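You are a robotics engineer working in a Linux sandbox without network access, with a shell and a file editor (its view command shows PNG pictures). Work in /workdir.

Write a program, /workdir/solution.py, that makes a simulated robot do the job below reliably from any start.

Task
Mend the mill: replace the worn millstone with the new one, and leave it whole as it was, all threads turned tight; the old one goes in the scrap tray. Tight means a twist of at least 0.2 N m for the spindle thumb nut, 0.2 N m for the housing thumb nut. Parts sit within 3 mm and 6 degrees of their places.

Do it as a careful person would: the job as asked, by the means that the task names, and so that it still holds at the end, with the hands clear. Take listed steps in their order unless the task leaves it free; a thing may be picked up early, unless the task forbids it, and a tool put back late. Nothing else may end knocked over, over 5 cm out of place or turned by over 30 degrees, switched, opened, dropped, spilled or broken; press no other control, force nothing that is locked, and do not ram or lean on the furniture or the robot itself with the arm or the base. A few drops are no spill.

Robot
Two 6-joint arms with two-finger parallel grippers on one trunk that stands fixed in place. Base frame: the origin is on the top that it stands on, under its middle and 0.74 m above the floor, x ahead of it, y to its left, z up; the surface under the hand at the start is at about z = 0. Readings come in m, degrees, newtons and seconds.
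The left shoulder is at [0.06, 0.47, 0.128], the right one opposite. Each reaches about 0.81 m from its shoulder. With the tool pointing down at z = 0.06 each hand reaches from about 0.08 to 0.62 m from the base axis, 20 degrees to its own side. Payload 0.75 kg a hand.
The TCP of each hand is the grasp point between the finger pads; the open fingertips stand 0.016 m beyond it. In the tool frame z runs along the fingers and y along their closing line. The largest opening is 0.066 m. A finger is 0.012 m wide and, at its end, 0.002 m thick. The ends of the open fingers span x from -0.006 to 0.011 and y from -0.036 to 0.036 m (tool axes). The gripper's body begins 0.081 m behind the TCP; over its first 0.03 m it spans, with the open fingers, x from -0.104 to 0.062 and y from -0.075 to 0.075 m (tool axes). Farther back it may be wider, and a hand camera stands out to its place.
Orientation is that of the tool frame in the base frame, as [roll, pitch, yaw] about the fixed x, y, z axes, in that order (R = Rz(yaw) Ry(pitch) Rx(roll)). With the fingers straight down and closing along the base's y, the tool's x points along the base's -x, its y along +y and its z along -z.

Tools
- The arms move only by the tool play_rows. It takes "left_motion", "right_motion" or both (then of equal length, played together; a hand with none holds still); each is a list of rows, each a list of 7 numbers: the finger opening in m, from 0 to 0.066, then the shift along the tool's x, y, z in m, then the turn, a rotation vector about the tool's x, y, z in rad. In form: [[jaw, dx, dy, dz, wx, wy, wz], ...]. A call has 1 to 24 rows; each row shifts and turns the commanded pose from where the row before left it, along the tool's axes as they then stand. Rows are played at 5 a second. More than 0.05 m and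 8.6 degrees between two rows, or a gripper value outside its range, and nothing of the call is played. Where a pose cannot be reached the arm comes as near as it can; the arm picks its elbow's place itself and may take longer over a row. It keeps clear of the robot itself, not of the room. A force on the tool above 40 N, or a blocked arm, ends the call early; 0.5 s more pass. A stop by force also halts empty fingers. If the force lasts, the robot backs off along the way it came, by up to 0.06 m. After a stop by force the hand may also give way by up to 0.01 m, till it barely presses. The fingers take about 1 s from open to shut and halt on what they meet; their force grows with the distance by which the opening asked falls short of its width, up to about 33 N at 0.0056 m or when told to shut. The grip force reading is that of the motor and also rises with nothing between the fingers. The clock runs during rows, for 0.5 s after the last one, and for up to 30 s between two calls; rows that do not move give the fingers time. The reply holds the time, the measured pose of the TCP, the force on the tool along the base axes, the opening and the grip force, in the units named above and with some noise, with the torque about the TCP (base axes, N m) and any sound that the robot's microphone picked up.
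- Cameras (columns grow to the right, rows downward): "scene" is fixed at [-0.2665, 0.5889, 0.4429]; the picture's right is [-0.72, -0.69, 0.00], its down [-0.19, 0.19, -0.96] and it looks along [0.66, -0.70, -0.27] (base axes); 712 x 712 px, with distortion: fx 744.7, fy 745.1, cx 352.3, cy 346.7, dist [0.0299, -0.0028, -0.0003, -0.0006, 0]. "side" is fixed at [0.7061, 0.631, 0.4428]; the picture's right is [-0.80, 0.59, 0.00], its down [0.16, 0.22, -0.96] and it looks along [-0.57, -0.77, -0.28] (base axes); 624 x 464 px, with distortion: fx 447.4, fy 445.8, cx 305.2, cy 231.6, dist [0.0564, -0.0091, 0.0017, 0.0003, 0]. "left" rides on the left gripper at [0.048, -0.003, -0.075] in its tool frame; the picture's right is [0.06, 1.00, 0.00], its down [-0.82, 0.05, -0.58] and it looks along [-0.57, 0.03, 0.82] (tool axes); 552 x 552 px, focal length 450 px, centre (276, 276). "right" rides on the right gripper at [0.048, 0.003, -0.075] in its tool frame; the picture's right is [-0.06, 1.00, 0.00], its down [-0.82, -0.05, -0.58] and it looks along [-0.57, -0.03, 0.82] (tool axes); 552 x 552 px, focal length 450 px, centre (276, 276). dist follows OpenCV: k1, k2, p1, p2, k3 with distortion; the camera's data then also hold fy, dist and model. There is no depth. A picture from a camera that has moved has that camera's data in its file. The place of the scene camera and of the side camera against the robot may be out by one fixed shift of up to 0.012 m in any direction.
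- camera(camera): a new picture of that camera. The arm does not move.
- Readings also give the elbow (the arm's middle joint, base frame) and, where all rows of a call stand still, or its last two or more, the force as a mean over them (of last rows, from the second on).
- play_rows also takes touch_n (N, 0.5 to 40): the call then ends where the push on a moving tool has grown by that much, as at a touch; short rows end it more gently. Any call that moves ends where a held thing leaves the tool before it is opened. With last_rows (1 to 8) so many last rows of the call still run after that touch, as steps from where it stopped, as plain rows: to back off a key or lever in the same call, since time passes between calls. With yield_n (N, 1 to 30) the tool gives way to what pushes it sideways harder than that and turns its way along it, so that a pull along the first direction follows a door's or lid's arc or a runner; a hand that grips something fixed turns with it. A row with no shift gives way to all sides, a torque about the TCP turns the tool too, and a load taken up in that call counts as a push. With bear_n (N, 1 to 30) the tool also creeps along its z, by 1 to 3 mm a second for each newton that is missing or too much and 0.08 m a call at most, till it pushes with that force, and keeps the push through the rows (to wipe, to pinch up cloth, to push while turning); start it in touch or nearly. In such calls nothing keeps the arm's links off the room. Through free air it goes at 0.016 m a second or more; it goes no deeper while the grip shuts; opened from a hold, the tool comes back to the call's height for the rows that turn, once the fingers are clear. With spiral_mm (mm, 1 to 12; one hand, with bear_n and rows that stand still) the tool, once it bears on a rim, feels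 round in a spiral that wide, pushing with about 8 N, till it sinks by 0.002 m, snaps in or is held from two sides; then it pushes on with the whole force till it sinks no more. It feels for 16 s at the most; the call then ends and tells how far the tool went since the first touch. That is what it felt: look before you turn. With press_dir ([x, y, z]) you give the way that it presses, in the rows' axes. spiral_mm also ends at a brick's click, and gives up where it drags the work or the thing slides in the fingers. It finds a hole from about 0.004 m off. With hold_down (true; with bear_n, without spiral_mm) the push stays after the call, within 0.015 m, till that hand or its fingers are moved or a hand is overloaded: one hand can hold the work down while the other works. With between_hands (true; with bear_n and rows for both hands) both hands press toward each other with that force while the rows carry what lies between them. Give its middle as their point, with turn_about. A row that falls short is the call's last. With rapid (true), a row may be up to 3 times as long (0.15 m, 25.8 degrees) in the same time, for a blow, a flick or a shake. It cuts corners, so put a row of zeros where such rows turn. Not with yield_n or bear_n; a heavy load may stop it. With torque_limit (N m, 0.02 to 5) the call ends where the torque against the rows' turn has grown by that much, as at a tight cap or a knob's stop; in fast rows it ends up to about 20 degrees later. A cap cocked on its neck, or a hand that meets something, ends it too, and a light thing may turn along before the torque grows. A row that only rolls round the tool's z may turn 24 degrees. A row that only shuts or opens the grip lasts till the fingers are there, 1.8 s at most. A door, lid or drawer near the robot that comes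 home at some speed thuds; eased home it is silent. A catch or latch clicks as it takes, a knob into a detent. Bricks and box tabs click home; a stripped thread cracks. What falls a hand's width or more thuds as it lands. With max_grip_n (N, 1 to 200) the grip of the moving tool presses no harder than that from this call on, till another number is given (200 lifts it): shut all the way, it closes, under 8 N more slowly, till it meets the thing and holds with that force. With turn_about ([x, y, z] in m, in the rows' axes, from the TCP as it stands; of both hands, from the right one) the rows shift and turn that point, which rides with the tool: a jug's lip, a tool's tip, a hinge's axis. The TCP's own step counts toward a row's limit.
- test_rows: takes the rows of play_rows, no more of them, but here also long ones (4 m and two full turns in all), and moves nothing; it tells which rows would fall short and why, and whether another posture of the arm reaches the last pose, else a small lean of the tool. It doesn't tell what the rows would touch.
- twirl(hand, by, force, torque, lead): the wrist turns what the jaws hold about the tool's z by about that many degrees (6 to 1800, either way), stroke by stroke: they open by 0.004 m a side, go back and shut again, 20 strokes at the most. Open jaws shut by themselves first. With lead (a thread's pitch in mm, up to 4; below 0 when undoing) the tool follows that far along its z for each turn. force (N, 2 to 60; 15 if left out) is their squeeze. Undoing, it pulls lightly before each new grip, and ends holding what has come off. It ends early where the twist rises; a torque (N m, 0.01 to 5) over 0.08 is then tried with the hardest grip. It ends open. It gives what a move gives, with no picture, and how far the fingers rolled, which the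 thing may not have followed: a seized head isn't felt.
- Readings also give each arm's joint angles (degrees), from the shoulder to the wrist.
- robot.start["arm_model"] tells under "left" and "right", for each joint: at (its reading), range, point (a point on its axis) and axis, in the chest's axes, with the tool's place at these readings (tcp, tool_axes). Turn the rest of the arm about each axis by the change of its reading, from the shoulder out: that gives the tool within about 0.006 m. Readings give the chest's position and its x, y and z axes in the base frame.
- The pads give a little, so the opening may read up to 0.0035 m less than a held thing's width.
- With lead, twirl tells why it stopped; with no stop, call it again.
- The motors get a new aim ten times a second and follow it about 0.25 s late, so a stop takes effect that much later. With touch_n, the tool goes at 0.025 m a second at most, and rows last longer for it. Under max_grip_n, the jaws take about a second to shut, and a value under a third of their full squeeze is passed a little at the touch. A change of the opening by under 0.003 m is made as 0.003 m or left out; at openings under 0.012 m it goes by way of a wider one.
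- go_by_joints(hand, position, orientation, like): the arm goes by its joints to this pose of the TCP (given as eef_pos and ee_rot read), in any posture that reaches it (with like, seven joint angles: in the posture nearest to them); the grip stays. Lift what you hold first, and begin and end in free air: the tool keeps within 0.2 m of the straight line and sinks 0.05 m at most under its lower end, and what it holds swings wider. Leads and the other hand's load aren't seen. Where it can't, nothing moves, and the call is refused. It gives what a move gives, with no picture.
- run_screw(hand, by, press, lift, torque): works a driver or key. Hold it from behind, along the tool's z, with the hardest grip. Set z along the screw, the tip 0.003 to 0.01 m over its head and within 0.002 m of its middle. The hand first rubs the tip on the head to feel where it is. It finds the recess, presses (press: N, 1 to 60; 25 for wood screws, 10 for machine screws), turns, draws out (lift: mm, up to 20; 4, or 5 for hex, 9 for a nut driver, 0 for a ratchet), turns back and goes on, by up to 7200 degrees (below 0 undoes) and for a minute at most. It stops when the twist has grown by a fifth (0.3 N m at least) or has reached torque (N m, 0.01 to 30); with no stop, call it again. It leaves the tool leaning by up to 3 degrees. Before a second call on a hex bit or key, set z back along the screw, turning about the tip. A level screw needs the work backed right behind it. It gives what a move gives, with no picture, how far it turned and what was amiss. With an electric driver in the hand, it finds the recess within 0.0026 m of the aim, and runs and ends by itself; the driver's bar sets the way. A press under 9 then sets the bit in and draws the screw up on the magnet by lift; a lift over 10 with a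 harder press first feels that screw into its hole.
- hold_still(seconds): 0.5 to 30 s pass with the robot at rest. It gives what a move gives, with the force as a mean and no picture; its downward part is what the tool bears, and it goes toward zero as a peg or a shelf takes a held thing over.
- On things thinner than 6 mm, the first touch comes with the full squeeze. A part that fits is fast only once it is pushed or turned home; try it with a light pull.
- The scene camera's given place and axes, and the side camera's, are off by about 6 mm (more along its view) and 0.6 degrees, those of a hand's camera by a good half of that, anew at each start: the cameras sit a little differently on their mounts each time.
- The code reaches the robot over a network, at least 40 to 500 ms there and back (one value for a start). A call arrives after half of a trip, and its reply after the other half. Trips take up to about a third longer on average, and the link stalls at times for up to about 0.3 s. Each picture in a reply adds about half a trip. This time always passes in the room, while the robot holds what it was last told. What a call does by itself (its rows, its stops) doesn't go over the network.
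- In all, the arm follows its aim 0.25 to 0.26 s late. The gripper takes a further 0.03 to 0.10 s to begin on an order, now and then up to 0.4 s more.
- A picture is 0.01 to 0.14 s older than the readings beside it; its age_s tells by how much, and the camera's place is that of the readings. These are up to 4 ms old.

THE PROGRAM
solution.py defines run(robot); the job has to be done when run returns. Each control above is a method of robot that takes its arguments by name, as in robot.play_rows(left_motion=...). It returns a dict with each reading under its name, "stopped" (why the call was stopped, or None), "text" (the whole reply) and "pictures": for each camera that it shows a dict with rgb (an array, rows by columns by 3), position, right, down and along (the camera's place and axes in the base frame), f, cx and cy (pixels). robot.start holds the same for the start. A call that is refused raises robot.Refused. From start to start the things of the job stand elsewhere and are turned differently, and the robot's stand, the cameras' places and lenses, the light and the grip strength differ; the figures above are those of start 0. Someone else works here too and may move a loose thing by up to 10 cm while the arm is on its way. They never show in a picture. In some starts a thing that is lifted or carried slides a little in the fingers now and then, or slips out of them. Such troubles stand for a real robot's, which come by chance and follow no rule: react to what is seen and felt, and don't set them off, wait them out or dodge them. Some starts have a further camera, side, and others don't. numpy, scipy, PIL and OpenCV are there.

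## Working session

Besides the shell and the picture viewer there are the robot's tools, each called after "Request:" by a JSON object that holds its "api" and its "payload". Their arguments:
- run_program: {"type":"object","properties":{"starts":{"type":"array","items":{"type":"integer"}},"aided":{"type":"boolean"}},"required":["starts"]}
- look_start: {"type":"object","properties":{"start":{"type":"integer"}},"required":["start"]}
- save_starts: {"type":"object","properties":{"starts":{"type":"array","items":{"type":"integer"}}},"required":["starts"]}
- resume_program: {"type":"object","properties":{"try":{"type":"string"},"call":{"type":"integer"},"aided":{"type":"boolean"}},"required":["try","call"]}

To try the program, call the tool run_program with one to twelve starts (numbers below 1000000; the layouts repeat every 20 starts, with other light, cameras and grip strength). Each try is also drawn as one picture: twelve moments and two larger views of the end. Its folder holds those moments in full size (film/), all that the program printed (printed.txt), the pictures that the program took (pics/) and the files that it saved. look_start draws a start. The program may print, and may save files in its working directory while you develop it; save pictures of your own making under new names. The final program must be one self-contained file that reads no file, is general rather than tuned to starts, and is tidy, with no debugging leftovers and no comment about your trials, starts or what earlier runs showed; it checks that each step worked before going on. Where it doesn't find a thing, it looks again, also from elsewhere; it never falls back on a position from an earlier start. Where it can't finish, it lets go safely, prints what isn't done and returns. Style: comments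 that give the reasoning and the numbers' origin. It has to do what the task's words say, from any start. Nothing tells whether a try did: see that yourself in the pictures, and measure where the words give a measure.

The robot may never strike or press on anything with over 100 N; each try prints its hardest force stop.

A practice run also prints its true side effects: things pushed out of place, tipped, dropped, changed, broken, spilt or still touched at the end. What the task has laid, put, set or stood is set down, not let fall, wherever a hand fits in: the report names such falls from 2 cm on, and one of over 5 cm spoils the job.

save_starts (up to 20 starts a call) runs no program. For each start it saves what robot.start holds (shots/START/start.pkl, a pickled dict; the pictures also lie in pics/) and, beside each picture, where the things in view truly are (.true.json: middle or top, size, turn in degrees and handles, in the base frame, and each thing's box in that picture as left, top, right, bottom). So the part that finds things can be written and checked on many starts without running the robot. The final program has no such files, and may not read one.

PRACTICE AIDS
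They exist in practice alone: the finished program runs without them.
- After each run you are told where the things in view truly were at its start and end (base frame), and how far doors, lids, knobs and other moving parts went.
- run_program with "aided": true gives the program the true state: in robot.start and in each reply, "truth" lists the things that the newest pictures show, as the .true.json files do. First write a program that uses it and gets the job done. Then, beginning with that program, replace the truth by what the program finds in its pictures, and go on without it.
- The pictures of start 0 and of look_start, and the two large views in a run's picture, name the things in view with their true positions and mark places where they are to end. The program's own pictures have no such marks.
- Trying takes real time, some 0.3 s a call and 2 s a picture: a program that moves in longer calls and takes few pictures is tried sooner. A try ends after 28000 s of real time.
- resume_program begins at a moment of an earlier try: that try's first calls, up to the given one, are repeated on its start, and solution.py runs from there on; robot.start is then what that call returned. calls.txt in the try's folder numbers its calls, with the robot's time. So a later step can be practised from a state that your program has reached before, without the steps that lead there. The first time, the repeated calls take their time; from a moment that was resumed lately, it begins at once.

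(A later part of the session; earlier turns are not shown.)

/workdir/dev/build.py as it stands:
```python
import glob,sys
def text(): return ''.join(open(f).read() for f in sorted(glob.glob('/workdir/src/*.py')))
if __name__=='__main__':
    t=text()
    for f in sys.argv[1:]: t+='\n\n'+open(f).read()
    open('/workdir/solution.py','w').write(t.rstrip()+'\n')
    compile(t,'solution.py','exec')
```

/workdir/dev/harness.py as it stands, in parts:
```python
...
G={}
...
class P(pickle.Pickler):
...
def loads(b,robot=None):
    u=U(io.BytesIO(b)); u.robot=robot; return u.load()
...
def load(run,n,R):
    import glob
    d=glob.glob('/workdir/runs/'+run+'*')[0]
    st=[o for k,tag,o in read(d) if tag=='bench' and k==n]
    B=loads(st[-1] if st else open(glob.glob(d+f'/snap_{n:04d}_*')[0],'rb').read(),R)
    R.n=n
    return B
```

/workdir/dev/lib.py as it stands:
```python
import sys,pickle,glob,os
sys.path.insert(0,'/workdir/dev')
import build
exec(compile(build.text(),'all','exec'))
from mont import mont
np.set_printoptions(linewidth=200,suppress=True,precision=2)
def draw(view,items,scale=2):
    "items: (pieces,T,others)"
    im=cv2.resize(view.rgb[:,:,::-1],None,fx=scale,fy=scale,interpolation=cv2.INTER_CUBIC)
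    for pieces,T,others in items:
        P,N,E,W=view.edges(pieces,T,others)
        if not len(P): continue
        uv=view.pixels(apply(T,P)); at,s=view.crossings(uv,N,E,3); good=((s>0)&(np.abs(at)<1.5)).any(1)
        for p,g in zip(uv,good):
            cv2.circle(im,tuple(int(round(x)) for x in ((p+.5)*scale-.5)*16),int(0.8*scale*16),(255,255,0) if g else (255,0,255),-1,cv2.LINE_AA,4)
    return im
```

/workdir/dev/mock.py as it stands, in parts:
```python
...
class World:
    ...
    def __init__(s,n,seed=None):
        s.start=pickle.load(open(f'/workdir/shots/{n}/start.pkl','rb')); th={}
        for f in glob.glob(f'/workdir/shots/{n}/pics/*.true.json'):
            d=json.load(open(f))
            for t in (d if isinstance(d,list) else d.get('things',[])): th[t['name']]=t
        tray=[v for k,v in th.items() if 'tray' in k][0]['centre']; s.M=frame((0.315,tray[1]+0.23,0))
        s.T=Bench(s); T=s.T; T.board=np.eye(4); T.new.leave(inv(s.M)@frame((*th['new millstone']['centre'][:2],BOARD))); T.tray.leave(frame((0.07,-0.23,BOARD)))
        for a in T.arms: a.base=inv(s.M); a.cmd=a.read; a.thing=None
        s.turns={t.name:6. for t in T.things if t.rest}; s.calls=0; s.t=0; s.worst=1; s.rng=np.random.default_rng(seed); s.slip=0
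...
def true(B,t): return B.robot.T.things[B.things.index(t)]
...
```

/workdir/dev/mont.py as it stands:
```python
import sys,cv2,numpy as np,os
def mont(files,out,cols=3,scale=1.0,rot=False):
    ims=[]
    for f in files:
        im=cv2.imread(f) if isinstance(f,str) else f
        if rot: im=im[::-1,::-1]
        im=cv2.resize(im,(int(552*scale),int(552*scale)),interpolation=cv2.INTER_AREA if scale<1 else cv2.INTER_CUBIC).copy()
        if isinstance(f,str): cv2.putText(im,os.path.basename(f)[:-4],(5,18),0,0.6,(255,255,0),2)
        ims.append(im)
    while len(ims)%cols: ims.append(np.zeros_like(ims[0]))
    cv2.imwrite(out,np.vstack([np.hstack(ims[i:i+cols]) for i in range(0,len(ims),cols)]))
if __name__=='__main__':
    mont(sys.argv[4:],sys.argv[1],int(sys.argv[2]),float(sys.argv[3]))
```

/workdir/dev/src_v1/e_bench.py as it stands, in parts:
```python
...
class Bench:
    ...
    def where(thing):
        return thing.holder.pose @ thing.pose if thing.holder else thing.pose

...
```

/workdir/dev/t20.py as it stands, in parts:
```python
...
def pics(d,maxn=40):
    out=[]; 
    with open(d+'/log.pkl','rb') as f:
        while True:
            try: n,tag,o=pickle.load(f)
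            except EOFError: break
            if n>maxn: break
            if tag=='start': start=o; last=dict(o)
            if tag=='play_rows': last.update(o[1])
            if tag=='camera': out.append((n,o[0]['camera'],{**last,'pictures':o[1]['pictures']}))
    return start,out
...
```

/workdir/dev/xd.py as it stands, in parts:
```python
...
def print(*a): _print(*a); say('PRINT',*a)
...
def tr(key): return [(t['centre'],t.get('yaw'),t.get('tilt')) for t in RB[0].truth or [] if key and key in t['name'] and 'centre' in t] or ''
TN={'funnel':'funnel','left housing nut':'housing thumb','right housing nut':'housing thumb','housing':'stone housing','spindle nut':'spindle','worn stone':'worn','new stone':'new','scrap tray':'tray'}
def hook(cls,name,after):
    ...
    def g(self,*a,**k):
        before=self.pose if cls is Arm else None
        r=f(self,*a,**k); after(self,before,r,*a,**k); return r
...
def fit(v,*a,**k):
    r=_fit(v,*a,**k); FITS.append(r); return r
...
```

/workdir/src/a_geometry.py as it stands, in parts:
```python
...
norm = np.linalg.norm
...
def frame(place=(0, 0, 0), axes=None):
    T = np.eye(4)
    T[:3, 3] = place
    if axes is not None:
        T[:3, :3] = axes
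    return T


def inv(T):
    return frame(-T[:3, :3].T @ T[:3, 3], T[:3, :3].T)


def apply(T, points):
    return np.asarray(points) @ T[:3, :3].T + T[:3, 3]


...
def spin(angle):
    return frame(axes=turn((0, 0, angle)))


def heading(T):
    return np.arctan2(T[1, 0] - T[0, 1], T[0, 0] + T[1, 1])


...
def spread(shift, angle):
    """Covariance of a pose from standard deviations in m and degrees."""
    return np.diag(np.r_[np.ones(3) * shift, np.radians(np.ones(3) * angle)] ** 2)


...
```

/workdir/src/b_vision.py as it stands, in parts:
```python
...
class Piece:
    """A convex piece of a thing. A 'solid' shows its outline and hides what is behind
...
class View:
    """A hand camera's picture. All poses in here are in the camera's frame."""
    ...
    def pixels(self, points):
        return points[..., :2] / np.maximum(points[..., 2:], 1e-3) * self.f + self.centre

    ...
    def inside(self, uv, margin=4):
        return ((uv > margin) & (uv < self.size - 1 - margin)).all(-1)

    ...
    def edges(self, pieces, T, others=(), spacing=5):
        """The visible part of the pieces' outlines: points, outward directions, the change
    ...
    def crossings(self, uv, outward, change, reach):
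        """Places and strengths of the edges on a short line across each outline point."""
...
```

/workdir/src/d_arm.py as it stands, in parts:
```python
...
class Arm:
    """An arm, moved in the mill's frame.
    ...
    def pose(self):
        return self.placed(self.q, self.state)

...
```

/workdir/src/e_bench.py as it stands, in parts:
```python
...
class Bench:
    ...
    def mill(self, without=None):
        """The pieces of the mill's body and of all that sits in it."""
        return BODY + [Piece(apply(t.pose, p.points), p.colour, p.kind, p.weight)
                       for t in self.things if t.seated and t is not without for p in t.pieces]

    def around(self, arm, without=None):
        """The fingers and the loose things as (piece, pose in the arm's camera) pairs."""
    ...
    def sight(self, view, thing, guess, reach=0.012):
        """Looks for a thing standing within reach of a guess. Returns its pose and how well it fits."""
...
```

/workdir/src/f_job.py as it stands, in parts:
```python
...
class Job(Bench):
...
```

View /workdir/dev/m.png

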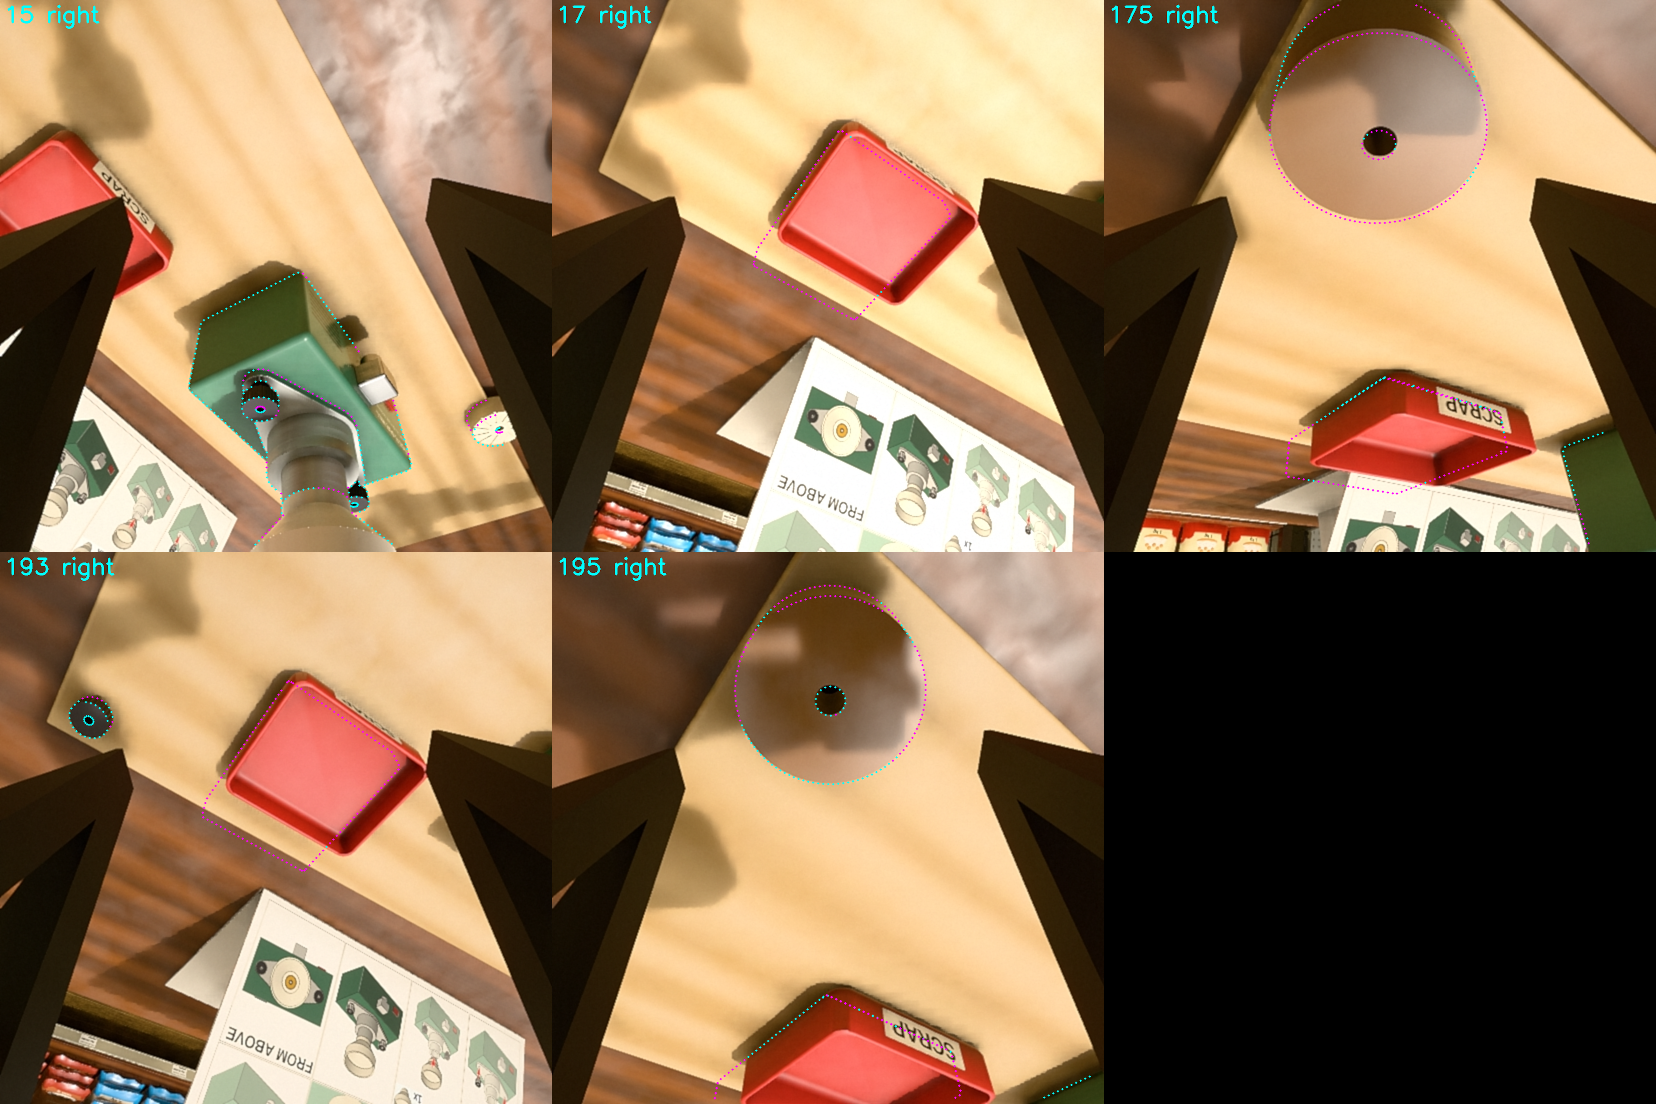

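```bash
cd /workdir && awk '/STEP 6/{f=1} f' runs/012_start57/log.txt | grep -v 'sight [^w]\|search [^w]' | cut -c1-220 | head -48; echo; awk '/STEP 4/{f=1} f' runs/012_start63/log.txt | grep -B14 -A40 'slipped' | grep -v 'sight [^h]\|search [^h]'| cut -c1-220 | grep -v '\] go l\|look l' | head -50
```

```text
[151 350s r658] STEP 6 scrap ['worn stone']
[151 350s r659] choose worn stone right 64 0.3
[152 353s r663] go l [-26. 385. 220.] err [-0.4 -0.3 -2.4  0.4  1.  -0.1] F [-5.7, -0.1, -3.9] 0.0422   
[153 358s r667] go r [  0.   0. 179.] err [ 4.5 -0.4  2.9  0.2  0.1 -0.4] F [-6.9, -13.7, -4.5] 0.0659   
[154 358s r668] look r True 0.91 269 [-0.9  0.  -0.7 -0.1 -0.   0.1]
[155 360s r669] go r [  0.   0. 149.] err [ 3.3  1.4 -2.5 -0.   0.1  0.1] F [7.3, 13.8, 1.0] 0.0659   
[156 360s r671] look r True 0.9 371 [-0.3 -0.2  0.4 -0.   0.  -0. ]
[157 361s r672] go r [  0.   0. 144.] err [ 1.6 -0.1 -1.  -0.  -0.3 -0. ] F [8.0, 14.3, 1.7] 0.0659   
[158 364s r674] go r [  0.   0. 123.] err [-1.9  0.6 -1.3  0.2  0.2 -0. ] F [5.3, 8.6, 0.1] 0.0659 T  
[159 365s r676] grip r 0 0.0552 33.3 [ 1.  -0.5  0.2 -0.  -0.1 -0. ]
[160 367s r680] go r [ -1.   0. 129.] err [-0.4 -0.4 -1.6 -0.2  0.2 -0.1] F [0.3, -2.2, -6.0] 0.0552 L vs seat [-1.2 -0.1  5.6] 
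[161 370s r685] go r [ -1.   0. 162.] err [-0.7 -0.3  0.1 -0.2  0.2 -0.3] F [-5.9, -11.7, -4.9] 0.0552 L vs seat [-1.5 -0.  40.3] 
[162 370s r686] look r True 0.88 110 [ 0.2  0.  -0.2  0.   0.  -0. ] worn stone 0.77 [-0.4 -0.1  0.7 -0.  -0.4 -0.1] at [ -1.    0.5 142.6] tilt [-0.1 -0.1] [([0.314, 0.065, 0.153], -90.0, 0)]
[163 374s r691] play_rows {} | heard: thud / stopped in row 11 (right hand): the held thing left the tool; the commanded pose is now the measured one
[163 374s r691] PRINT Trouble: the worn stone slipped out of the fingers.
[164 374s r692] grip l 0.0542 0.0542 0.1 [-0.1 -0.1  0.1 -0.2  0.1 -0. ]
[165 376s r693] go l [-26. 384. 263.] err [-1.4  0.2 -3.9  0.2  0.7 -0. ] F [-4.8, -0.3, -4.8] 0.0542   
[166 377s r694] grip r 0.012 0.012 0.0 [ 0.1  0.1  0.1 -0.  -0.  -0. ]
[167 379s r696] go r [ -47. -200.  226.] err [-0.3 -0.4 -0.3 -0.1 -0.   0.3] F [-0.1, -0.2, -4.9] 0.012   
[168 382s r699] go r [ -35. -506.  225.] err [-1.6  1.2 -1.1 -0.3  0.4  0.1] F [-3.5, 1.6, -2.5] 0.012   
[169 385s r702] go l [-66. 108. 260.] err [-1.8 -0.1  0.4 -0.4 -0.3 -0.3] F [-2.3, 2.9, -2.1] 0.0659   
[170 385s r703] look l True 0.89 171 [-0.3 -0.8 -0.1  0.  -0.1  0.2]
[171 388s r705] go l [-126.  246.  260.] err [-1.5  1.5  2.2 -0.3 -0.3 -0.4] F [2.2, -4.9, 4.3] 0.0659   
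[172 388s r705] look l True 0.86 164 [ 0.   0.5  0.5 -0.  -0.  -0.1]
[172 388s r706] search worn stone None [([0.281, -0.08, 0.024], -102.0, 0)]
[173 392s r710] go l [ -7. 307. 260.] err [-0.2 -1.3 -1.7  0.1  0.4 -0.3] F [-6.3, 2.9, -4.6] 0.0659   
[174 392s r711] look l False 0.0 0 [ 0.1 -0.1 -0.2 -0.   0.1  0. ]
[174 392s r711] search worn stone None [([0.281, -0.08, 0.024], -102.0, 0)]
[175 394s r713] go l [-27. 384. 258.] err [-1.7  0.3  2.2  0.2  0.  -0.4] F [4.7, -2.1, 3.4] 0.0659   
[176 398s r717] go r [ -56. -113.  260.] err [ 2.2 -0.   2.3  0.4 -0.2 -0.1] F [-2.2, -6.9, -4.3] 0.0659   
[177 398s r717] look r True 0.82 155 [ 0.5 -1.1 -0.5 -0.  -0.1  0. ]
[178 400s r719] go r [-114. -253.  260.] err [-1.6 -0.7  0.3 -0.2  0.1  0.1] F [1.0, 5.2, 1.9] 0.0659   
[179 400s r721] look r True 0.89 165 [ 1.  -0.6  0.2 -0.  -0.1 -0. ]
[179 400s r721] search worn stone None [([0.281, -0.08, 0.024], -102.0, 0)]
[180 403s r724] go r [   3. -324.  260.] err [-1.2  0.9 -0.7 -0.4  0.3  0.1] F [-4.8, -3.7, -3.8] 0.0659   
[181 403s r724] look r False 0.0 0 [ 0.   0.1 -0.1  0.   0.   0. ]
[181 403s r725] search worn stone [ -34.2 -146.9   14.   -12.     0. ] [([0.281, -0.08, 0.024], -102.0, 0)]
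[181 403s r725] choose worn stone right 60 0
[182 406s r728] go r [ -34. -147.   90.] err [ 2.7  0.7 -0.2  0.5 -0.2 -0.5] F [-2.8, -7.6, -0.5] 0.0659   
[183 406s r728] look r True 0.99 119 [-0.3  0.   0.5  0.  -0.  -0.1]
[183 406s r728] sight worn stone [ -34.7 -145.1   13.9] -11.7 0.27 [([0.281, -0.08, 0.024], -102.0, 0)]
[183 406s r728] PRINT Trouble: the worn stone is not where it was.
[184 407s r729] grip r 0.066 0.0659 0.0 [0. 0. 0. 0. 0. 0.]
[185 409s r731] go r [ -32. -146.  135.] err [ 0.1  0.3 -2.4 -0.4  0.2  0.1] F [0.5, 0.4, -4.2] 0.0659   
[186 413s r734] go r [ -31. -506.  220.] err [-0.5 -0.5  2.6 -0.  -0.5  0.4] F [-0.2, 2.5, -2.8] 0.0659   
[187 416s r737] go l [-67. 108. 260.] err [ 2.6 -0.4 -1.3  0.1 -0.1  0.3] F [-3.1, 5.9, -4.5] 0.0659   
[188 416s r738] look l True 0.88 169 [ 0.1 -0.2 -0.1 -0.  -0.1  0.1]
[189 418s r740] go l [-126.  246.  260.] err [-0.8  0.8  2.2 -0.2 -0.1 -0.1] F [1.0, -3.8, 3.0] 0.0659   

[256 522s r978] choose housing right 75 0
[257 525s r981] go r [ -90. -210.  132.] err [ 2.4 -0.9 -0.6  0.1 -0.2  0.7] F [2.9, 5.2, 1.0] 0.0661   
[258 525s r982] look r True 0.99 132 [-0.4 -0.3 -0.5  0.  -0.2 -0. ]
[258 525s r982] sight housing [ -90.2 -209.7   13.4] -0.4 0.98 [([0.225, -0.246, 0.045], -90.0, 0)]
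[259 527s r983] go r [ -90. -210.  101.] err [ 0.4  0.6 -0.7  0.   0.  -0.3] F [1.3, -0.9, 2.2] 0.0661   
[260 527s r984] look r True 0.98 99 [-0.2 -0.   0.1  0.  -0.   0.1]
[260 527s r984] sight housing [ -90.  -209.6   13.2] -0.3 0.98 [([0.225, -0.246, 0.045], -90.0, 0)]
[261 528s r985] go r [ -90. -210.   96.] err [-1.6  0.  -0.5  0.1  0.2  0.1] F [1.3, 1.3, 3.0] 0.0661   
[262 531s r988] go r [ -90. -210.   71.] err [ 0.6 -0.2 -1.  -0.3 -0.1 -0.1] F [0.4, 1.5, 4.3] 0.0661 T  
[263 533s r991] grip r 0 0.0481 32.7 [-0.1 -0.6 -0.6 -0.  -0.  -0.1]
[264 534s r994] go r [ -89. -210.   77.] err [-0.7 -1.5 -0.8 -0.6  0.3 -0.1] F [-0.7, -0.2, -6.9] 0.0481 L  
[265 536s r997] go r [ -89. -210.   83.] err [-0.3 -1.1  1.5 -0.1  0.   0.1] F [0.0, 1.1, -4.8] 0.0481 L  
[266 536s r998] look r True 0.93 64 [ 0.2 -0.2 -0.1 -0.  -0.   0. ] housing 0.96 [ 0.4  0.1 14.  -0.  -0.1  0.5] at [ -89.8 -212.3   13. ] tilt [ 0.  -0.1] [([0.225, -0.248, 0.045], -91.0, 0)]
[267 538s r1004] play_rows {} | stopped in row 2 (right hand): the held thing left the tool; the commanded pose is now the measured one
[267 538s r1004] PRINT Trouble: the housing slipped out of the fingers.
[268 539s r1004] grip l 0.066 0.0659 0.0 [-0.2  0.3  0.1  0.  -0.   0.1]
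[270 542s r1007] grip r 0.012 0.0121 0.1 [-0.2  0.2  0.   0.1 -0.  -0. ]
[271 543s r1008] go r [-101. -172.  158.] err [-1.1 -1.5 -0.6  0.  -0.   0.2] F [0.0, -0.6, -3.6] 0.0121   
[272 546s r1011] go r [ -29. -413.  220.] err [-1.2  0.3 -2.  -0.2  0.7 -0.5] F [-3.6, 0.7, -2.4] 0.0121   
[276 552s r1030] search housing None [([0.229, -0.248, 0.045], -91.0, 0)]
[278 566s r1048] search housing None [([0.229, -0.248, 0.045], -91.0, 0)]
[280 577s r1057] go r [ -74. -117.  260.] err [-0.4 -0.1  1.8 -0.1 -0.4  0.2] F [-2.3, -6.0, -3.6] 0.0661   
[281 577s r1057] look r True 0.82 220 [ 1.   1.   0.8  0.2 -0.2  0.1]
[282 579s r1059] go r [-132. -253.  260.] err [-1.3  0.3  1.   0.5 -0.1  0.3] F [1.6, 4.8, 3.2] 0.0661   
[283 579s r1060] look r True 0.95 224 [-0.5 -1.   0.2 -0.2  0.2 -0. ]
[283 579s r1070] search housing None [([0.229, -0.248, 0.045], -91.0, 0)]
[284 592s r1081] go r [ -15. -312.  260.] err [ 2.1  1.9 -2.1 -0.5 -0.  -0.1] F [-4.0, -2.3, -3.8] 0.0661   
[285 592s r1082] look r False 0.0 0 [ 0.1  0.1 -0.   0.  -0.  -0. ]
[285 592s r1087] search housing None [([0.229, -0.248, 0.045], -91.0, 0)]
[286 599s r1093] go r [-147. -240.  260.] err [-1.1 -4.   1.9  0.3  0.1 -0.6] F [2.9, 4.2, 4.6] 0.0661   
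[287 599s r1093] look r True 0.95 224 [-0.1 -0.2  0.3  0.  -0.   0. ]
[287 599s r1104] search housing [ -85.7 -212.8   14.1   -0.4    0. ] [([0.229, -0.248, 0.045], -91.0, 0)]
[287 599s r1104] choose housing right 0 0.15
[288 613s r1115] go r [ -86. -213.  132.] err [ 0.3 -0.1 -0.7 -0.1  0.   0.4] F [0.3, 0.8, 3.1] 0.0661   
[289 613s r1116] look r False 0.0 0 [ 0.2  0.  -0.1  0.   0.  -0. ]
[289 613s r1116] sight housing [ -85.8 -213.7   13.9] -0.8 0.98 [([0.229, -0.248, 0.045], -91.0, 0)]
```

View /workdir/runs/012_start57/film.png

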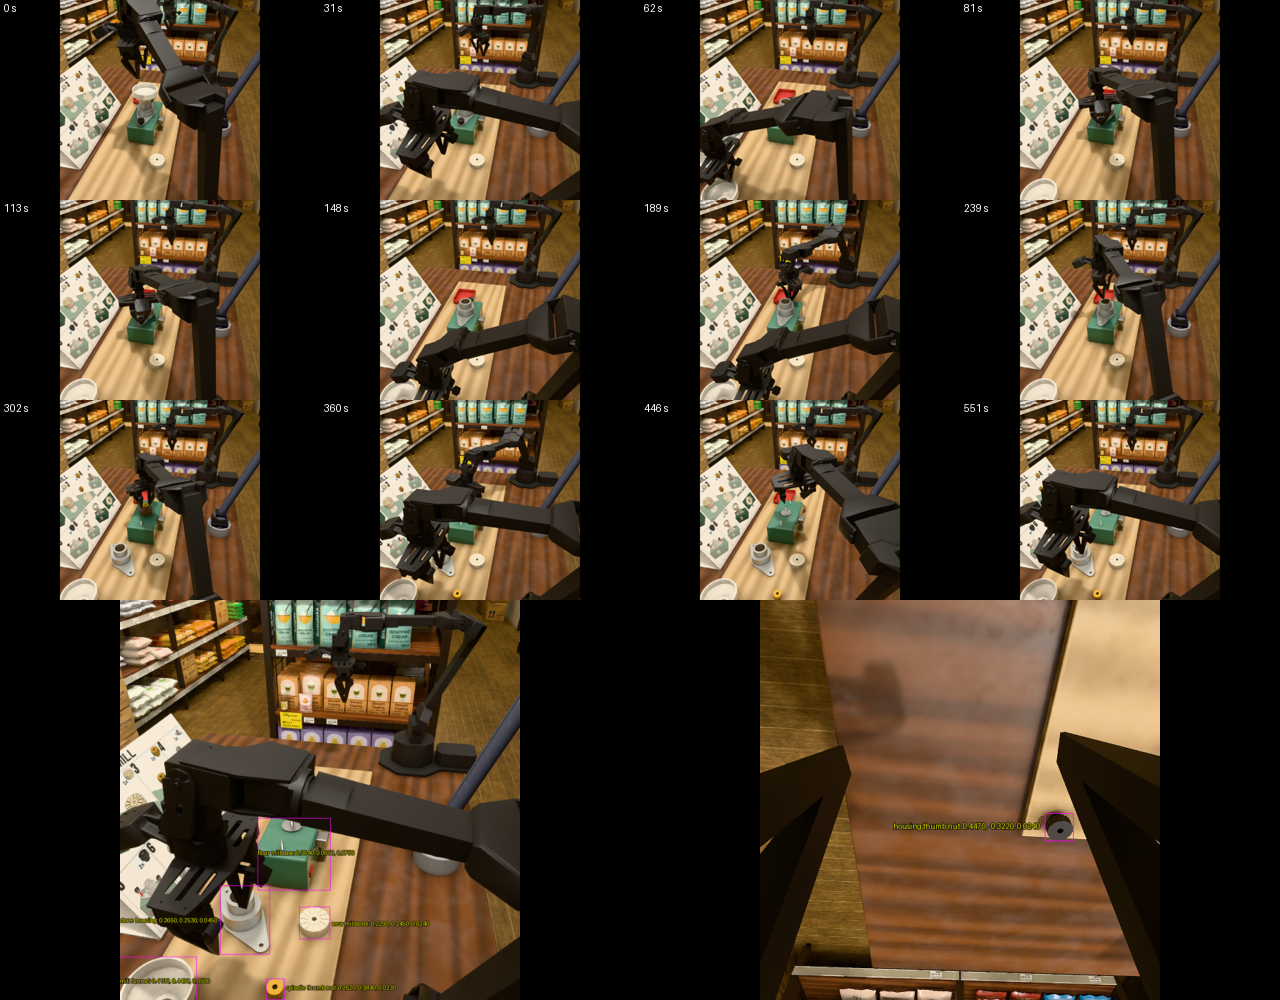

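```bash
cd /workdir && for s in 56 59; do grep -B24 -A1 'lost the spindle' runs/012_start$s/log.txt | cut -c1-170; echo; done; grep 'STEP\|PRINT' runs/012_start65/log.txt | cut -c1-100
```

```text
[223 458s r800] go r [ -0.  -0. 160.] err [ 0.5 -0.6 -1.1  0.2  0.2 -0.5] F [9.0, 11.4, 2.2] 0.0252  vs seat [ 0.5 -0.5 14.9] 
[224 460s r804] go r [ -0.  -0. 150.] err [-0.7  0.1  1.2  0.1 -0.1  0.1] F [1.1, 1.2, 3.1] 0.0252 L vs seat [-0.7  0.1  7.7] 
[225 461s r807] go r [ -1.  -0. 149.] err [-0.4  0.   2.   0.2 -0.1  0.3] F [4.7, 6.5, 10.0] 0.0252 T vs seat [-0.7  0.1  7.5] 
[226 461s r808] look r True 0.98 222 [-0.1 -0.   0.1  0.  -0.2  0. ] spindle nut 0.83 [ 0.1  0.1  0.1 -0.1  0.4  0. ] at [ -0.8   0.1 130.5] tilt [0.1 0.1] [([0.315, -0.0
[227 462s r810] grip r 0.042300000000000004 0.042 0.0 [-0.4 -0.2 -0.9 -0.1  0.1  0. ]
[228 465s r812] roll r -165 -> -164.5 [ -1.4  -1.7 148.1] F [-3.7, -5.3, -1.3] M -0.07 0.036 0.2 
[229 466s r814] grip r 0 0.0258 32.5 [-0.2  0.5  0.  -0.  -0.1  0.4]
[230 467s r817] go r [ -2.  -1. 146.] err [-0.  -0.   2.   0.   0.1  0.2] F [3.9, 5.0, 7.1] 0.0258 L  
[231 471s r828] roll r 165 -> 164.1 [ -0.8  -1.6 146.7] F [2.2, 3.1, 5.1] M 0.1 0.0258 33.3 
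[232 475s r832] roll r -165 -> -164.4 [ -0.9  -1.4 144.2] F [2.6, 4.7, 2.3] M -0.09 0.0357 0.0 
[233 476s r833] go r [  0.   0. 149.] err [ 1.4 -1.5  2.2 -0.1 -0.1  0. ] F [-6.2, -10.3, -3.5] 0.0357   
[234 480s r844] roll r 165 -> 164.2 [ -0.5   0.4 150.5] F [-0.5, -1.3, 0.7] M 0.15 0.0258 33.5 
[235 484s r848] roll r -165 -> -164.3 [  0.1   0.4 151.2] F [-0.7, -1.7, -0.8] M -0.08 0.0357 0.1 
[236 485s r849] go r [  0.   0. 148.] err [-0.5  1.1 -0.4  0.1  0.1  0.3] F [5.7, 8.3, 3.0] 0.0357   
[237 489s r861] roll r 165 -> 164.3 [ -0.5   0.7 146.2] F [6.7, 9.6, 2.7] M 0.09 0.0258 33.3 
[238 493s r865] roll r -165 -> -164.0 [ -0.8  -0.4 145.3] F [1.4, 3.1, -0.8] M -0.09 0.0357 0.1 
[239 496s r875] roll r 165 -> 164.5 [ -0.7  -0.4 144.4] F [7.3, 9.7, 4.3] M 0.1 0.0258 33.2 
[240 500s r880] roll r -165 -> -164.1 [ -0.3  -0.9 145.9] F [1.0, -1.4, -1.5] M -0.09 0.0357 0.0 
[241 504s r891] roll r 165 -> 164.3 [ -0.7  -0.5 145.2] F [0.1, -1.2, 0.8] M 0.1 0.0258 33.0 
[242 508s r895] roll r -165 -> -164.4 [ -0.2   0.1 144.2] F [5.9, 9.4, 2.5] M -0.05 0.0357 0.1 
[243 512s r906] roll r 165 -> 164.2 [ -0.4   0.5 143.2] F [-1.0, -0.6, -2.4] M 0.12 0.0258 32.6 
[244 516s r911] roll r -165 -> -164.2 [ -0.6  -0.8 143.8] F [2.8, 4.5, 0.4] M -0.05 0.0357 0.1 
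[246 528s r947] play_rows {'torque_limit': 0.2} | stopped in row 13 (right hand): the held thing left the tool; the commanded pose is now the measured one
[246 528s r947] roll r 165 -> 112.9 [-15.3  13.6 144.6] F [4.2, 6.3, 2.8] M -0.06 0.0 25.3 stopped in row 13 (right hand): the held thing left the tool
[246 528s r947] PRINT Trouble: the fingers lost the spindle nut.
[247 529s r948] grip l 0.066 0.066 0.0 [-0.2  0.5  0.4  0.   0.   0. ]

[210 456s r817] go l [ -1.   1. 159.] err [ 1.3 -0.8  1.8 -0.5 -0.5  0.1] F [6.0, -9.0, 2.1] 0.0252  vs seat [ 1.3 -0.9 17.8] 
[211 458s r821] go l [ -1.   1. 149.] err [-0.6 -0.2  1.2 -0.4 -0.1 -0.1] F [4.5, -6.5, 9.7] 0.0252 L vs seat [-0.8 -0.3  7.7] 
[212 459s r825] go l [ -1.   1. 148.] err [-0.3 -0.1  2.2 -0.3 -0.  -0.1] F [-4.9, 7.7, -1.2] 0.0252 T vs seat [-0.7 -0.4  7.7] 
[213 459s r826] look l True 0.92 205 [-0.2 -0.1 -0.1 -0.  -0.2 -0. ] spindle nut 0.7 [ 0.1  0.  -0.2  0.  -0.   0. ] at [ -0.9  -0.3 130.7] tilt [-0.2  0.3] [([0.315, 0.0
[214 462s r831] grip l 0.042300000000000004 0.0422 0.0 [ 0.1  0.5 -0.   0.1 -0.  -0.1]
[215 464s r833] roll l -165 -> -164.2 [ -0.4   2.2 148.7] F [-5.4, 8.2, -3.1] M -0.06 0.036 0.1 
[216 465s r834] go l [  0.   0. 150.] err [ 1.3  0.4  0.6  0.1 -0.   0.2] F [5.6, -9.5, 1.3] 0.036   
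[217 466s r836] grip l 0 0.0258 32.6 [-1.5 -0.5  0.3  0.1 -0.2 -0.1]
[218 467s r840] go l [ -0.  -0. 149.] err [ 0.  -0.   2.  -0.2 -0.1  0.1] F [5.3, -7.8, 4.8] 0.0258 L  
[219 472s r854] roll l 165 -> 164.4 [ -0.2  -0.1 149.8] F [2.4, -3.3, -0.3] M 0.08 0.0258 33.2 
[220 476s r858] roll l -165 -> -164.0 [  0.1  -0.3 149.2] F [2.6, -4.2, -0.1] M -0.08 0.0357 0.1 
[221 482s r876] roll l 165 -> 164.4 [ -0.5   0.1 148.6] F [1.3, -0.5, 0.0] M 0.12 0.0258 32.9 
[222 486s r880] roll l -165 -> -164.2 [ -0.8   0.2 148.3] F [2.0, -3.5, -0.1] M -0.09 0.0357 0.1 
[223 490s r894] roll l 165 -> 164.4 [ -1.    0.6 147.8] F [2.5, -2.0, 0.6] M 0.11 0.0258 32.7 
[224 494s r898] roll l -165 -> -164.0 [ -1.3   1.2 148.6] F [-2.1, 3.7, -3.2] M -0.1 0.0357 0.0 
[225 498s r909] roll l 165 -> 164.5 [ -1.5   1.2 148.2] F [1.4, -2.2, 0.3] M 0.1 0.0258 32.8 
[226 502s r913] roll l -165 -> -164.4 [ -1.    0.6 146.9] F [2.3, -2.7, -1.5] M -0.09 0.0357 0.0 
[227 507s r927] roll l 165 -> 164.4 [ -1.8   1.2 146.3] F [3.7, -5.7, 0.2] M 0.08 0.0258 32.9 
[228 511s r932] roll l -165 -> -163.9 [ -1.5  -0.  147. ] F [1.9, -3.9, 0.2] M -0.06 0.0357 0.0 
[229 515s r943] roll l 165 -> 164.4 [ -1.1   0.6 146.6] F [1.9, -0.3, -1.5] M 0.11 0.0258 33.1 
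[230 518s r948] roll l -165 -> -164.1 [ -0.6   0.1 147.4] F [5.4, -9.1, 0.7] M -0.05 0.0357 0.1 
[231 520s r949] go l [  0.   0. 144.] err [-0.8 -0.9  1.1 -0.3 -0.  -0.2] F [-0.3, -1.9, 3.5] 0.0357   
[233 531s r982] play_rows {'torque_limit': 0.2} | stopped in row 14 (left hand): the held thing left the tool; the commanded pose is now the measured one
[233 531s r982] roll l 165 -> 120.4 [ 18.5   5.1 144.7] F [-0.8, 1.7, -0.2] M -0.05 0.0 26.0 stopped in row 14 (left hand): the held thing left the tool;
[233 531s r982] PRINT Trouble: the fingers lost the spindle nut.
[234 532s r983] grip l 0.012 0.0119 0.1 [ 0.5 -1.2  0.2 -0.3 -0.1 -0. ]

[0 0s r0] STEP 0 survey []
[17 32s r64] STEP 1 take_off ['funnel']
[35 62s r115] STEP 2 take_off ['left housing nut']
[67 145s r278] STEP 3 take_off ['right housing nut']
[80 174s r361] PRINT Trouble: the fingers lost the right housing nut.
[111 234s r495] PRINT Trouble: the fingers lost the right housing nut.
[171 366s r763] STEP 4 take_off ['housing']
[188 396s r818] STEP 5 take_off ['spindle nut']
[222 482s r989] STEP 6 scrap ['worn stone']
[234 501s r1020] PRINT Trouble: the scrap tray is not where it was.
[253 532s r1070] STEP 7 put_on ['new stone']
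[327 643s r1252] PRINT Trouble: the new stone found no way in.
[347 674s r1288] PRINT Trouble: the new stone is not where it was.
[402 756s r1406] STEP 8 put_on ['spindle nut']
[459 853s r1644] STEP 9 put_on ['housing']
[471 869s r1672] PRINT Trouble: the mill is not where it was.
[507 924s r1766] STEP 10 put_on ['right housing nut']
[936 1410s r3384] STEP 11 put_on ['left housing nut']
[1022 1556s r3747] STEP 12 put_on ['funnel']
[1025 1562s r3754] PRINT Trouble: the funnel is not where it was.
[1056 1615s r3841] PRINT Trouble: the funnel is not in the fingers.
[1125 1755s r4040] PRINT Trouble: the funnel cannot be found.
[1193 1890s r4187] PRINT Trouble: the funnel cannot be found.
[1261 2021s r4324] PRINT Trouble: the funnel cannot be found.
[1329 2150s r4456] PRINT Trouble: the funnel cannot be found.
[1329 2150s r4456] STEP 99 stand_back []
[1330 2154s r4459] PRINT Not done: put on the funnel
```

```bash
cd /workdir/dev && cat > data.py <<'E'
"Recorded pictures with the program's state and the truth."
from lib import *
import harness,multiprocessing,time
cv2.setNumThreads(1)
harness.G.update(globals())
TN={'funnel':'mill funnel','left housing nut':'housing thumb nut','right housing nut':'housing thumb nut','housing':'stone housing','spindle nut':'spindle thumb nut','worn stone':'worn millstone','new stone':'new millstone','scrap tray':'scrap tray'}
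def find(run): return glob.glob('/workdir/runs/'+run+'*')[0]
def runs(*pre): return sorted(os.path.basename(d) for x in pre for d in glob.glob('/workdir/runs/'+x+'*'))
class Fake: start=None
def bench(st,start):
    "The recorded state in the present classes."
    O=harness.loads(st); Fake.start=start
    ff=Arm.find_fingers; Arm.find_fingers=lambda *a:0; B=Job(Fake); Arm.find_fingers=ff
    B.board=O.board
    for t,o in zip(B.things,O.things):
        t.pose,t.seated,t.taken,t.last=o.pose,o.seated,o.taken,o.last; t.holder=B.arms[O.arms.index(o.holder)] if o.holder else None
    for a,o in zip(B.arms,O.arms):
        a.__dict__.update(o.__dict__); a.held=B.things[O.things.index(o.held)] if o.held else None
    return B
def shots(run,want=None):
    "yields n,B,view,truth (name -> list of (centre in the mill's frame, yaw, tilt, box))"
    pic=None; M=None
    with open(find(run)+'/log.pkl','rb') as f:
        while True:
            try: n,tag,o=pickle.load(f)
            except EOFError: return
            if tag=='start':
                start=o; y=[t['centre'][1] for t in o.get('truth',[]) if 'funnel' in t['name'] and 'centre' in t]; M=np.array([0.315,y[0] if y else 0,0])
                if len(o['pictures'])<3: start=pickle.load(open('/workdir/shots/0/start.pkl','rb'))
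            if tag=='camera': pic=(n,o[0]['camera'],o[1])
            if tag=='bench' and pic:
                n,h,r=pic; pic=None
                if want and n not in want: continue
                B=bench(o,start); a=B.arms[h=='right']; v=View(r['pictures'][h]); v.arm=a; v.world=inv(a.pose@a.camera); v.mill=True; T={}
                for t in r.get('truth',[]):
                    if 'centre' in t: T.setdefault(t['name'],[]).append((np.array(t['centre'])-M,np.radians(t.get('yaw',0)+90),t.get('tilt',0)))
                yield n,B,v,T
def true_pose(t,T):
    c=T.get(TN[t.name],[])
    if not c: return None
    ref=(t.pose if t.pose is not None else t.last)[:3,3]
    p,yaw,tl=min(c,key=lambda x:norm(x[0]-ref))
    return frame(p-(0,0,t.height/2))@spin(yaw) if tl<3 else None
def pmap(f,xs):
    with multiprocessing.Pool(2) as P: return list(P.imap(f,xs))
E
cat > t21.py <<'E'
from data import *
ims=[]
for run,n,name in (('012_start61',195,'worn'),('012_start57',183,'worn'),('012_start61',175,'worn'),('012_start61',17,'tray'),('012_start55',18,'tray'),('012_start63',283,'housing')):
    for n,B,v,T in shots(run,[n]):
        t=getattr(B,name); g=true_pose(t,T); P,sh=B.sight(v,t,g); print(run,n,g[:3,3]*1e3,P[:3,3]*1e3,np.degrees(heading(P)),sh)
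        im=draw(v,[(t.pieces,v.world@P,B.around(v.arm,t)+[(p,v.world) for p in B.mill(t)])],4)
        c=(v.pixels(apply(v.world@P,(0,0,.01)))*4).astype(int); c=np.clip(c,500,2208-500); ims.append(im[c[1]-500:c[1]+500,c[0]-500:c[0]+500])
mont(ims,'m.png',3,0.6)
E
OMP_NUM_THREADS=1 python3 t21.py
```

```text
012_start61 195 [-102. -390.   14.] [-101.05 -389.85   13.51] -21.526887837692897 0.4049079754601227
012_start57 183 [ -34. -145.   14.] [ -34.69 -145.12   13.92] -11.675120606453651 0.2716049382716049
012_start61 175 [-102. -390.   14.] [-100.75 -389.44   13.21] -22.988291055593773 0.7608695652173914
012_start61 17 [  70. -230.   14.] [  68.88 -227.88   13.94] 0.13986668491054427 0.5
012_start55 18 [  70. -230.   14.] [  72.69 -234.24   12.84] 0.34883898689818815 0.728
012_start63 283 [ -86. -213.   14.] [ -85.67 -212.51   14.15] -0.5097759134388691 0.9728260869565217
```

View /workdir/dev/m.png

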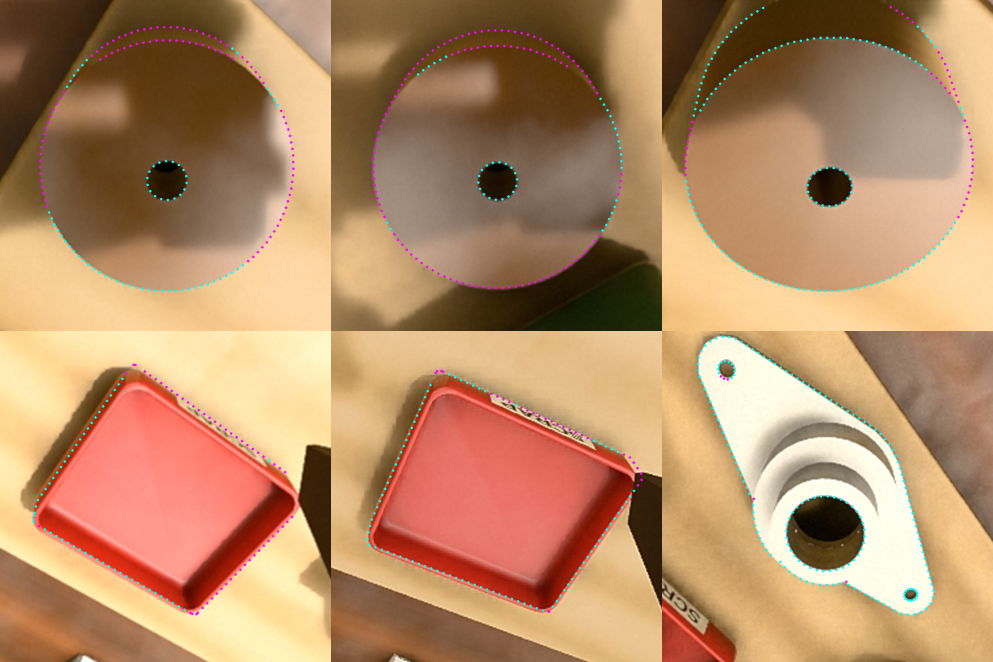

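```bash
cd /workdir && python3 - <<'E'
import json,glob
seen={}
for f in glob.glob('shots/0/pics/*.true.json')+glob.glob('shots/2/pics/*.true.json'):
    d=json.load(open(f))
    for t in (d if isinstance(d,list) else d.get('things',[])):
        seen.setdefault((t['name'],'centre' in t),{k:v for k,v in t.items() if k not in('box',)})
for v in seen.values(): print(v)
E
cd dev; cat > t22.py <<'E'
from data import *
from scipy.optimize import minimize
S=[]
for run,ns in (('012_start61',[17,175,193]),('012_start55',[18,98]),('012_start60',None),('012_start62',None)):
    for n,B,v,T in shots(run,ns):
        g=true_pose(B.tray,T)
        if g is None or v.arm.held or B.worn.lying: continue
        if v.inside(v.pixels(apply(v.world@g,B.tray.points))).all() and norm((v.world@g)[:3,3])<0.36: S.append((run,n,B,v,g))
print(len(S))
def shape(p):
    a,b,r,h,tp=p; ang=np.linspace(0,np.pi/2,7)
    xy=np.vstack([np.c_[a-r+r*np.cos(ang),b-r+r*np.sin(ang)]*s for s in((1,1),(1,-1),(-1,1),(-1,-1))])
    return [Piece(np.vstack([np.c_[xy*(1-tp),np.zeros(len(xy))],np.c_[xy,np.full(len(xy),h)]]),'red')]
def cost(p,show=False):
    c=0;ims=[]
    for run,n,B,v,g in S:
        P=shape(p); o=B.around(v.arm,B.tray)+[(q,v.world) for q in B.mill()]
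        T,_,sh,cnt=v.fit(P,v.world@g,spread((.005,.005,.001),(.5,.5,3)),o)
        pts,N,ch,w=v.edges(P,T,o); at,s=v.crossings(v.pixels(apply(T,pts)),N,ch,3); k=s.argmax(1); m=np.where(s.max(1)>0,np.abs(at[np.arange(len(k)),k]),3); c+=np.minimum(m,2).mean()/len(S)
        if show: print(run,n,round(sh,2),(inv(v.world)@T-g)[:3,3]*1e3)
    return c
x0=np.array([.047,.057,.008,.028,0.]); sc=np.array([.001,.001,.003,.001,.02])
r=minimize(lambda x:cost(x0+x*sc),np.zeros(5),method='Nelder-Mead',options=dict(maxfev=120,initial_simplex=np.vstack([np.zeros(5),np.eye(5)])))
p=x0+r.x*sc; print(p*1e3,r.fun); cost(p,True)
E
OMP_NUM_THREADS=1 timeout 550 python3 t22.py
```

```text
{'name': 'new millstone', 'centre': [0.179, 0.191, 0.024], 'size': [0.056, 0.056, 0.02], 'yaw': -160.0, 'tilt': 0, 'foot_top_z': [0.014, 0.034]}
{'name': 'stone housing', 'centre': [0.315, 0.065, 0.13], 'size': [0.18, 0.08, 0.062], 'yaw': -90.0, 'tilt': 0, 'foot_top_z': [0.099, 0.161]}
{'name': 'mill funnel', 'centre': [0.315, 0.065, 0.185], 'size': [0.1, 0.1, 0.072], 'yaw': -90.0, 'tilt': 0, 'foot_top_z': [0.149, 0.221]}
{'name': 'spindle thumb nut', 'centre': [0.315, 0.065, 0.132], 'size': [0.027, 0.027, 0.018], 'yaw': -90.0, 'tilt': 0, 'foot_top_z': [0.123, 0.141]}
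{'name': 'housing thumb nut', 'centre': [0.315, 0.141, 0.115], 'size': [0.027, 0.027, 0.02], 'yaw': -90.0, 'tilt': 0, 'foot_top_z': [0.105, 0.125]}
{'name': 'scrap tray', 'top': [0.385, -0.165, 0.018], 'size': [0.114, 0.094], 'yaw': -90.0}
{'name': 'flour mill base', 'centre': [0.304, 0.065, 0.075], 'size': [0.2, 0.137, 0.121], 'yaw': -90.0, 'tilt': 0, 'foot_top_z': [0.014, 0.135]}
{'name': 'mill work board', 'centre': [0.325, 0.065, 0.007], 'size': [0.84, 0.3, 0.014], 'yaw': -90.0, 'tilt': 0, 'foot_top_z': [0.0, 0.014]}
{'name': 'scrap tray', 'centre': [0.385, -0.165, 0.028], 'size': [0.12, 0.1, 0.028], 'yaw': -90.0, 'tilt': 0, 'foot_top_z': [0.014, 0.042]}
6
[47.1  57.17  7.84 28.55 -5.77] 0.6912001681620652
012_start61 17 0.81 [ 0.05  1.14 -0.74]
012_start55 18 0.79 [ 2.29 -5.08  0.61]
012_start55 98 0.8 [8.51 0.7  0.87]
012_start60 17 0.81 [ 0.67 -1.31 -0.84]
012_start62 17 0.8 [ 1.13 -2.91  0.34]
012_start62 117 0.87 [-0.32 -0.46  1.27]
```

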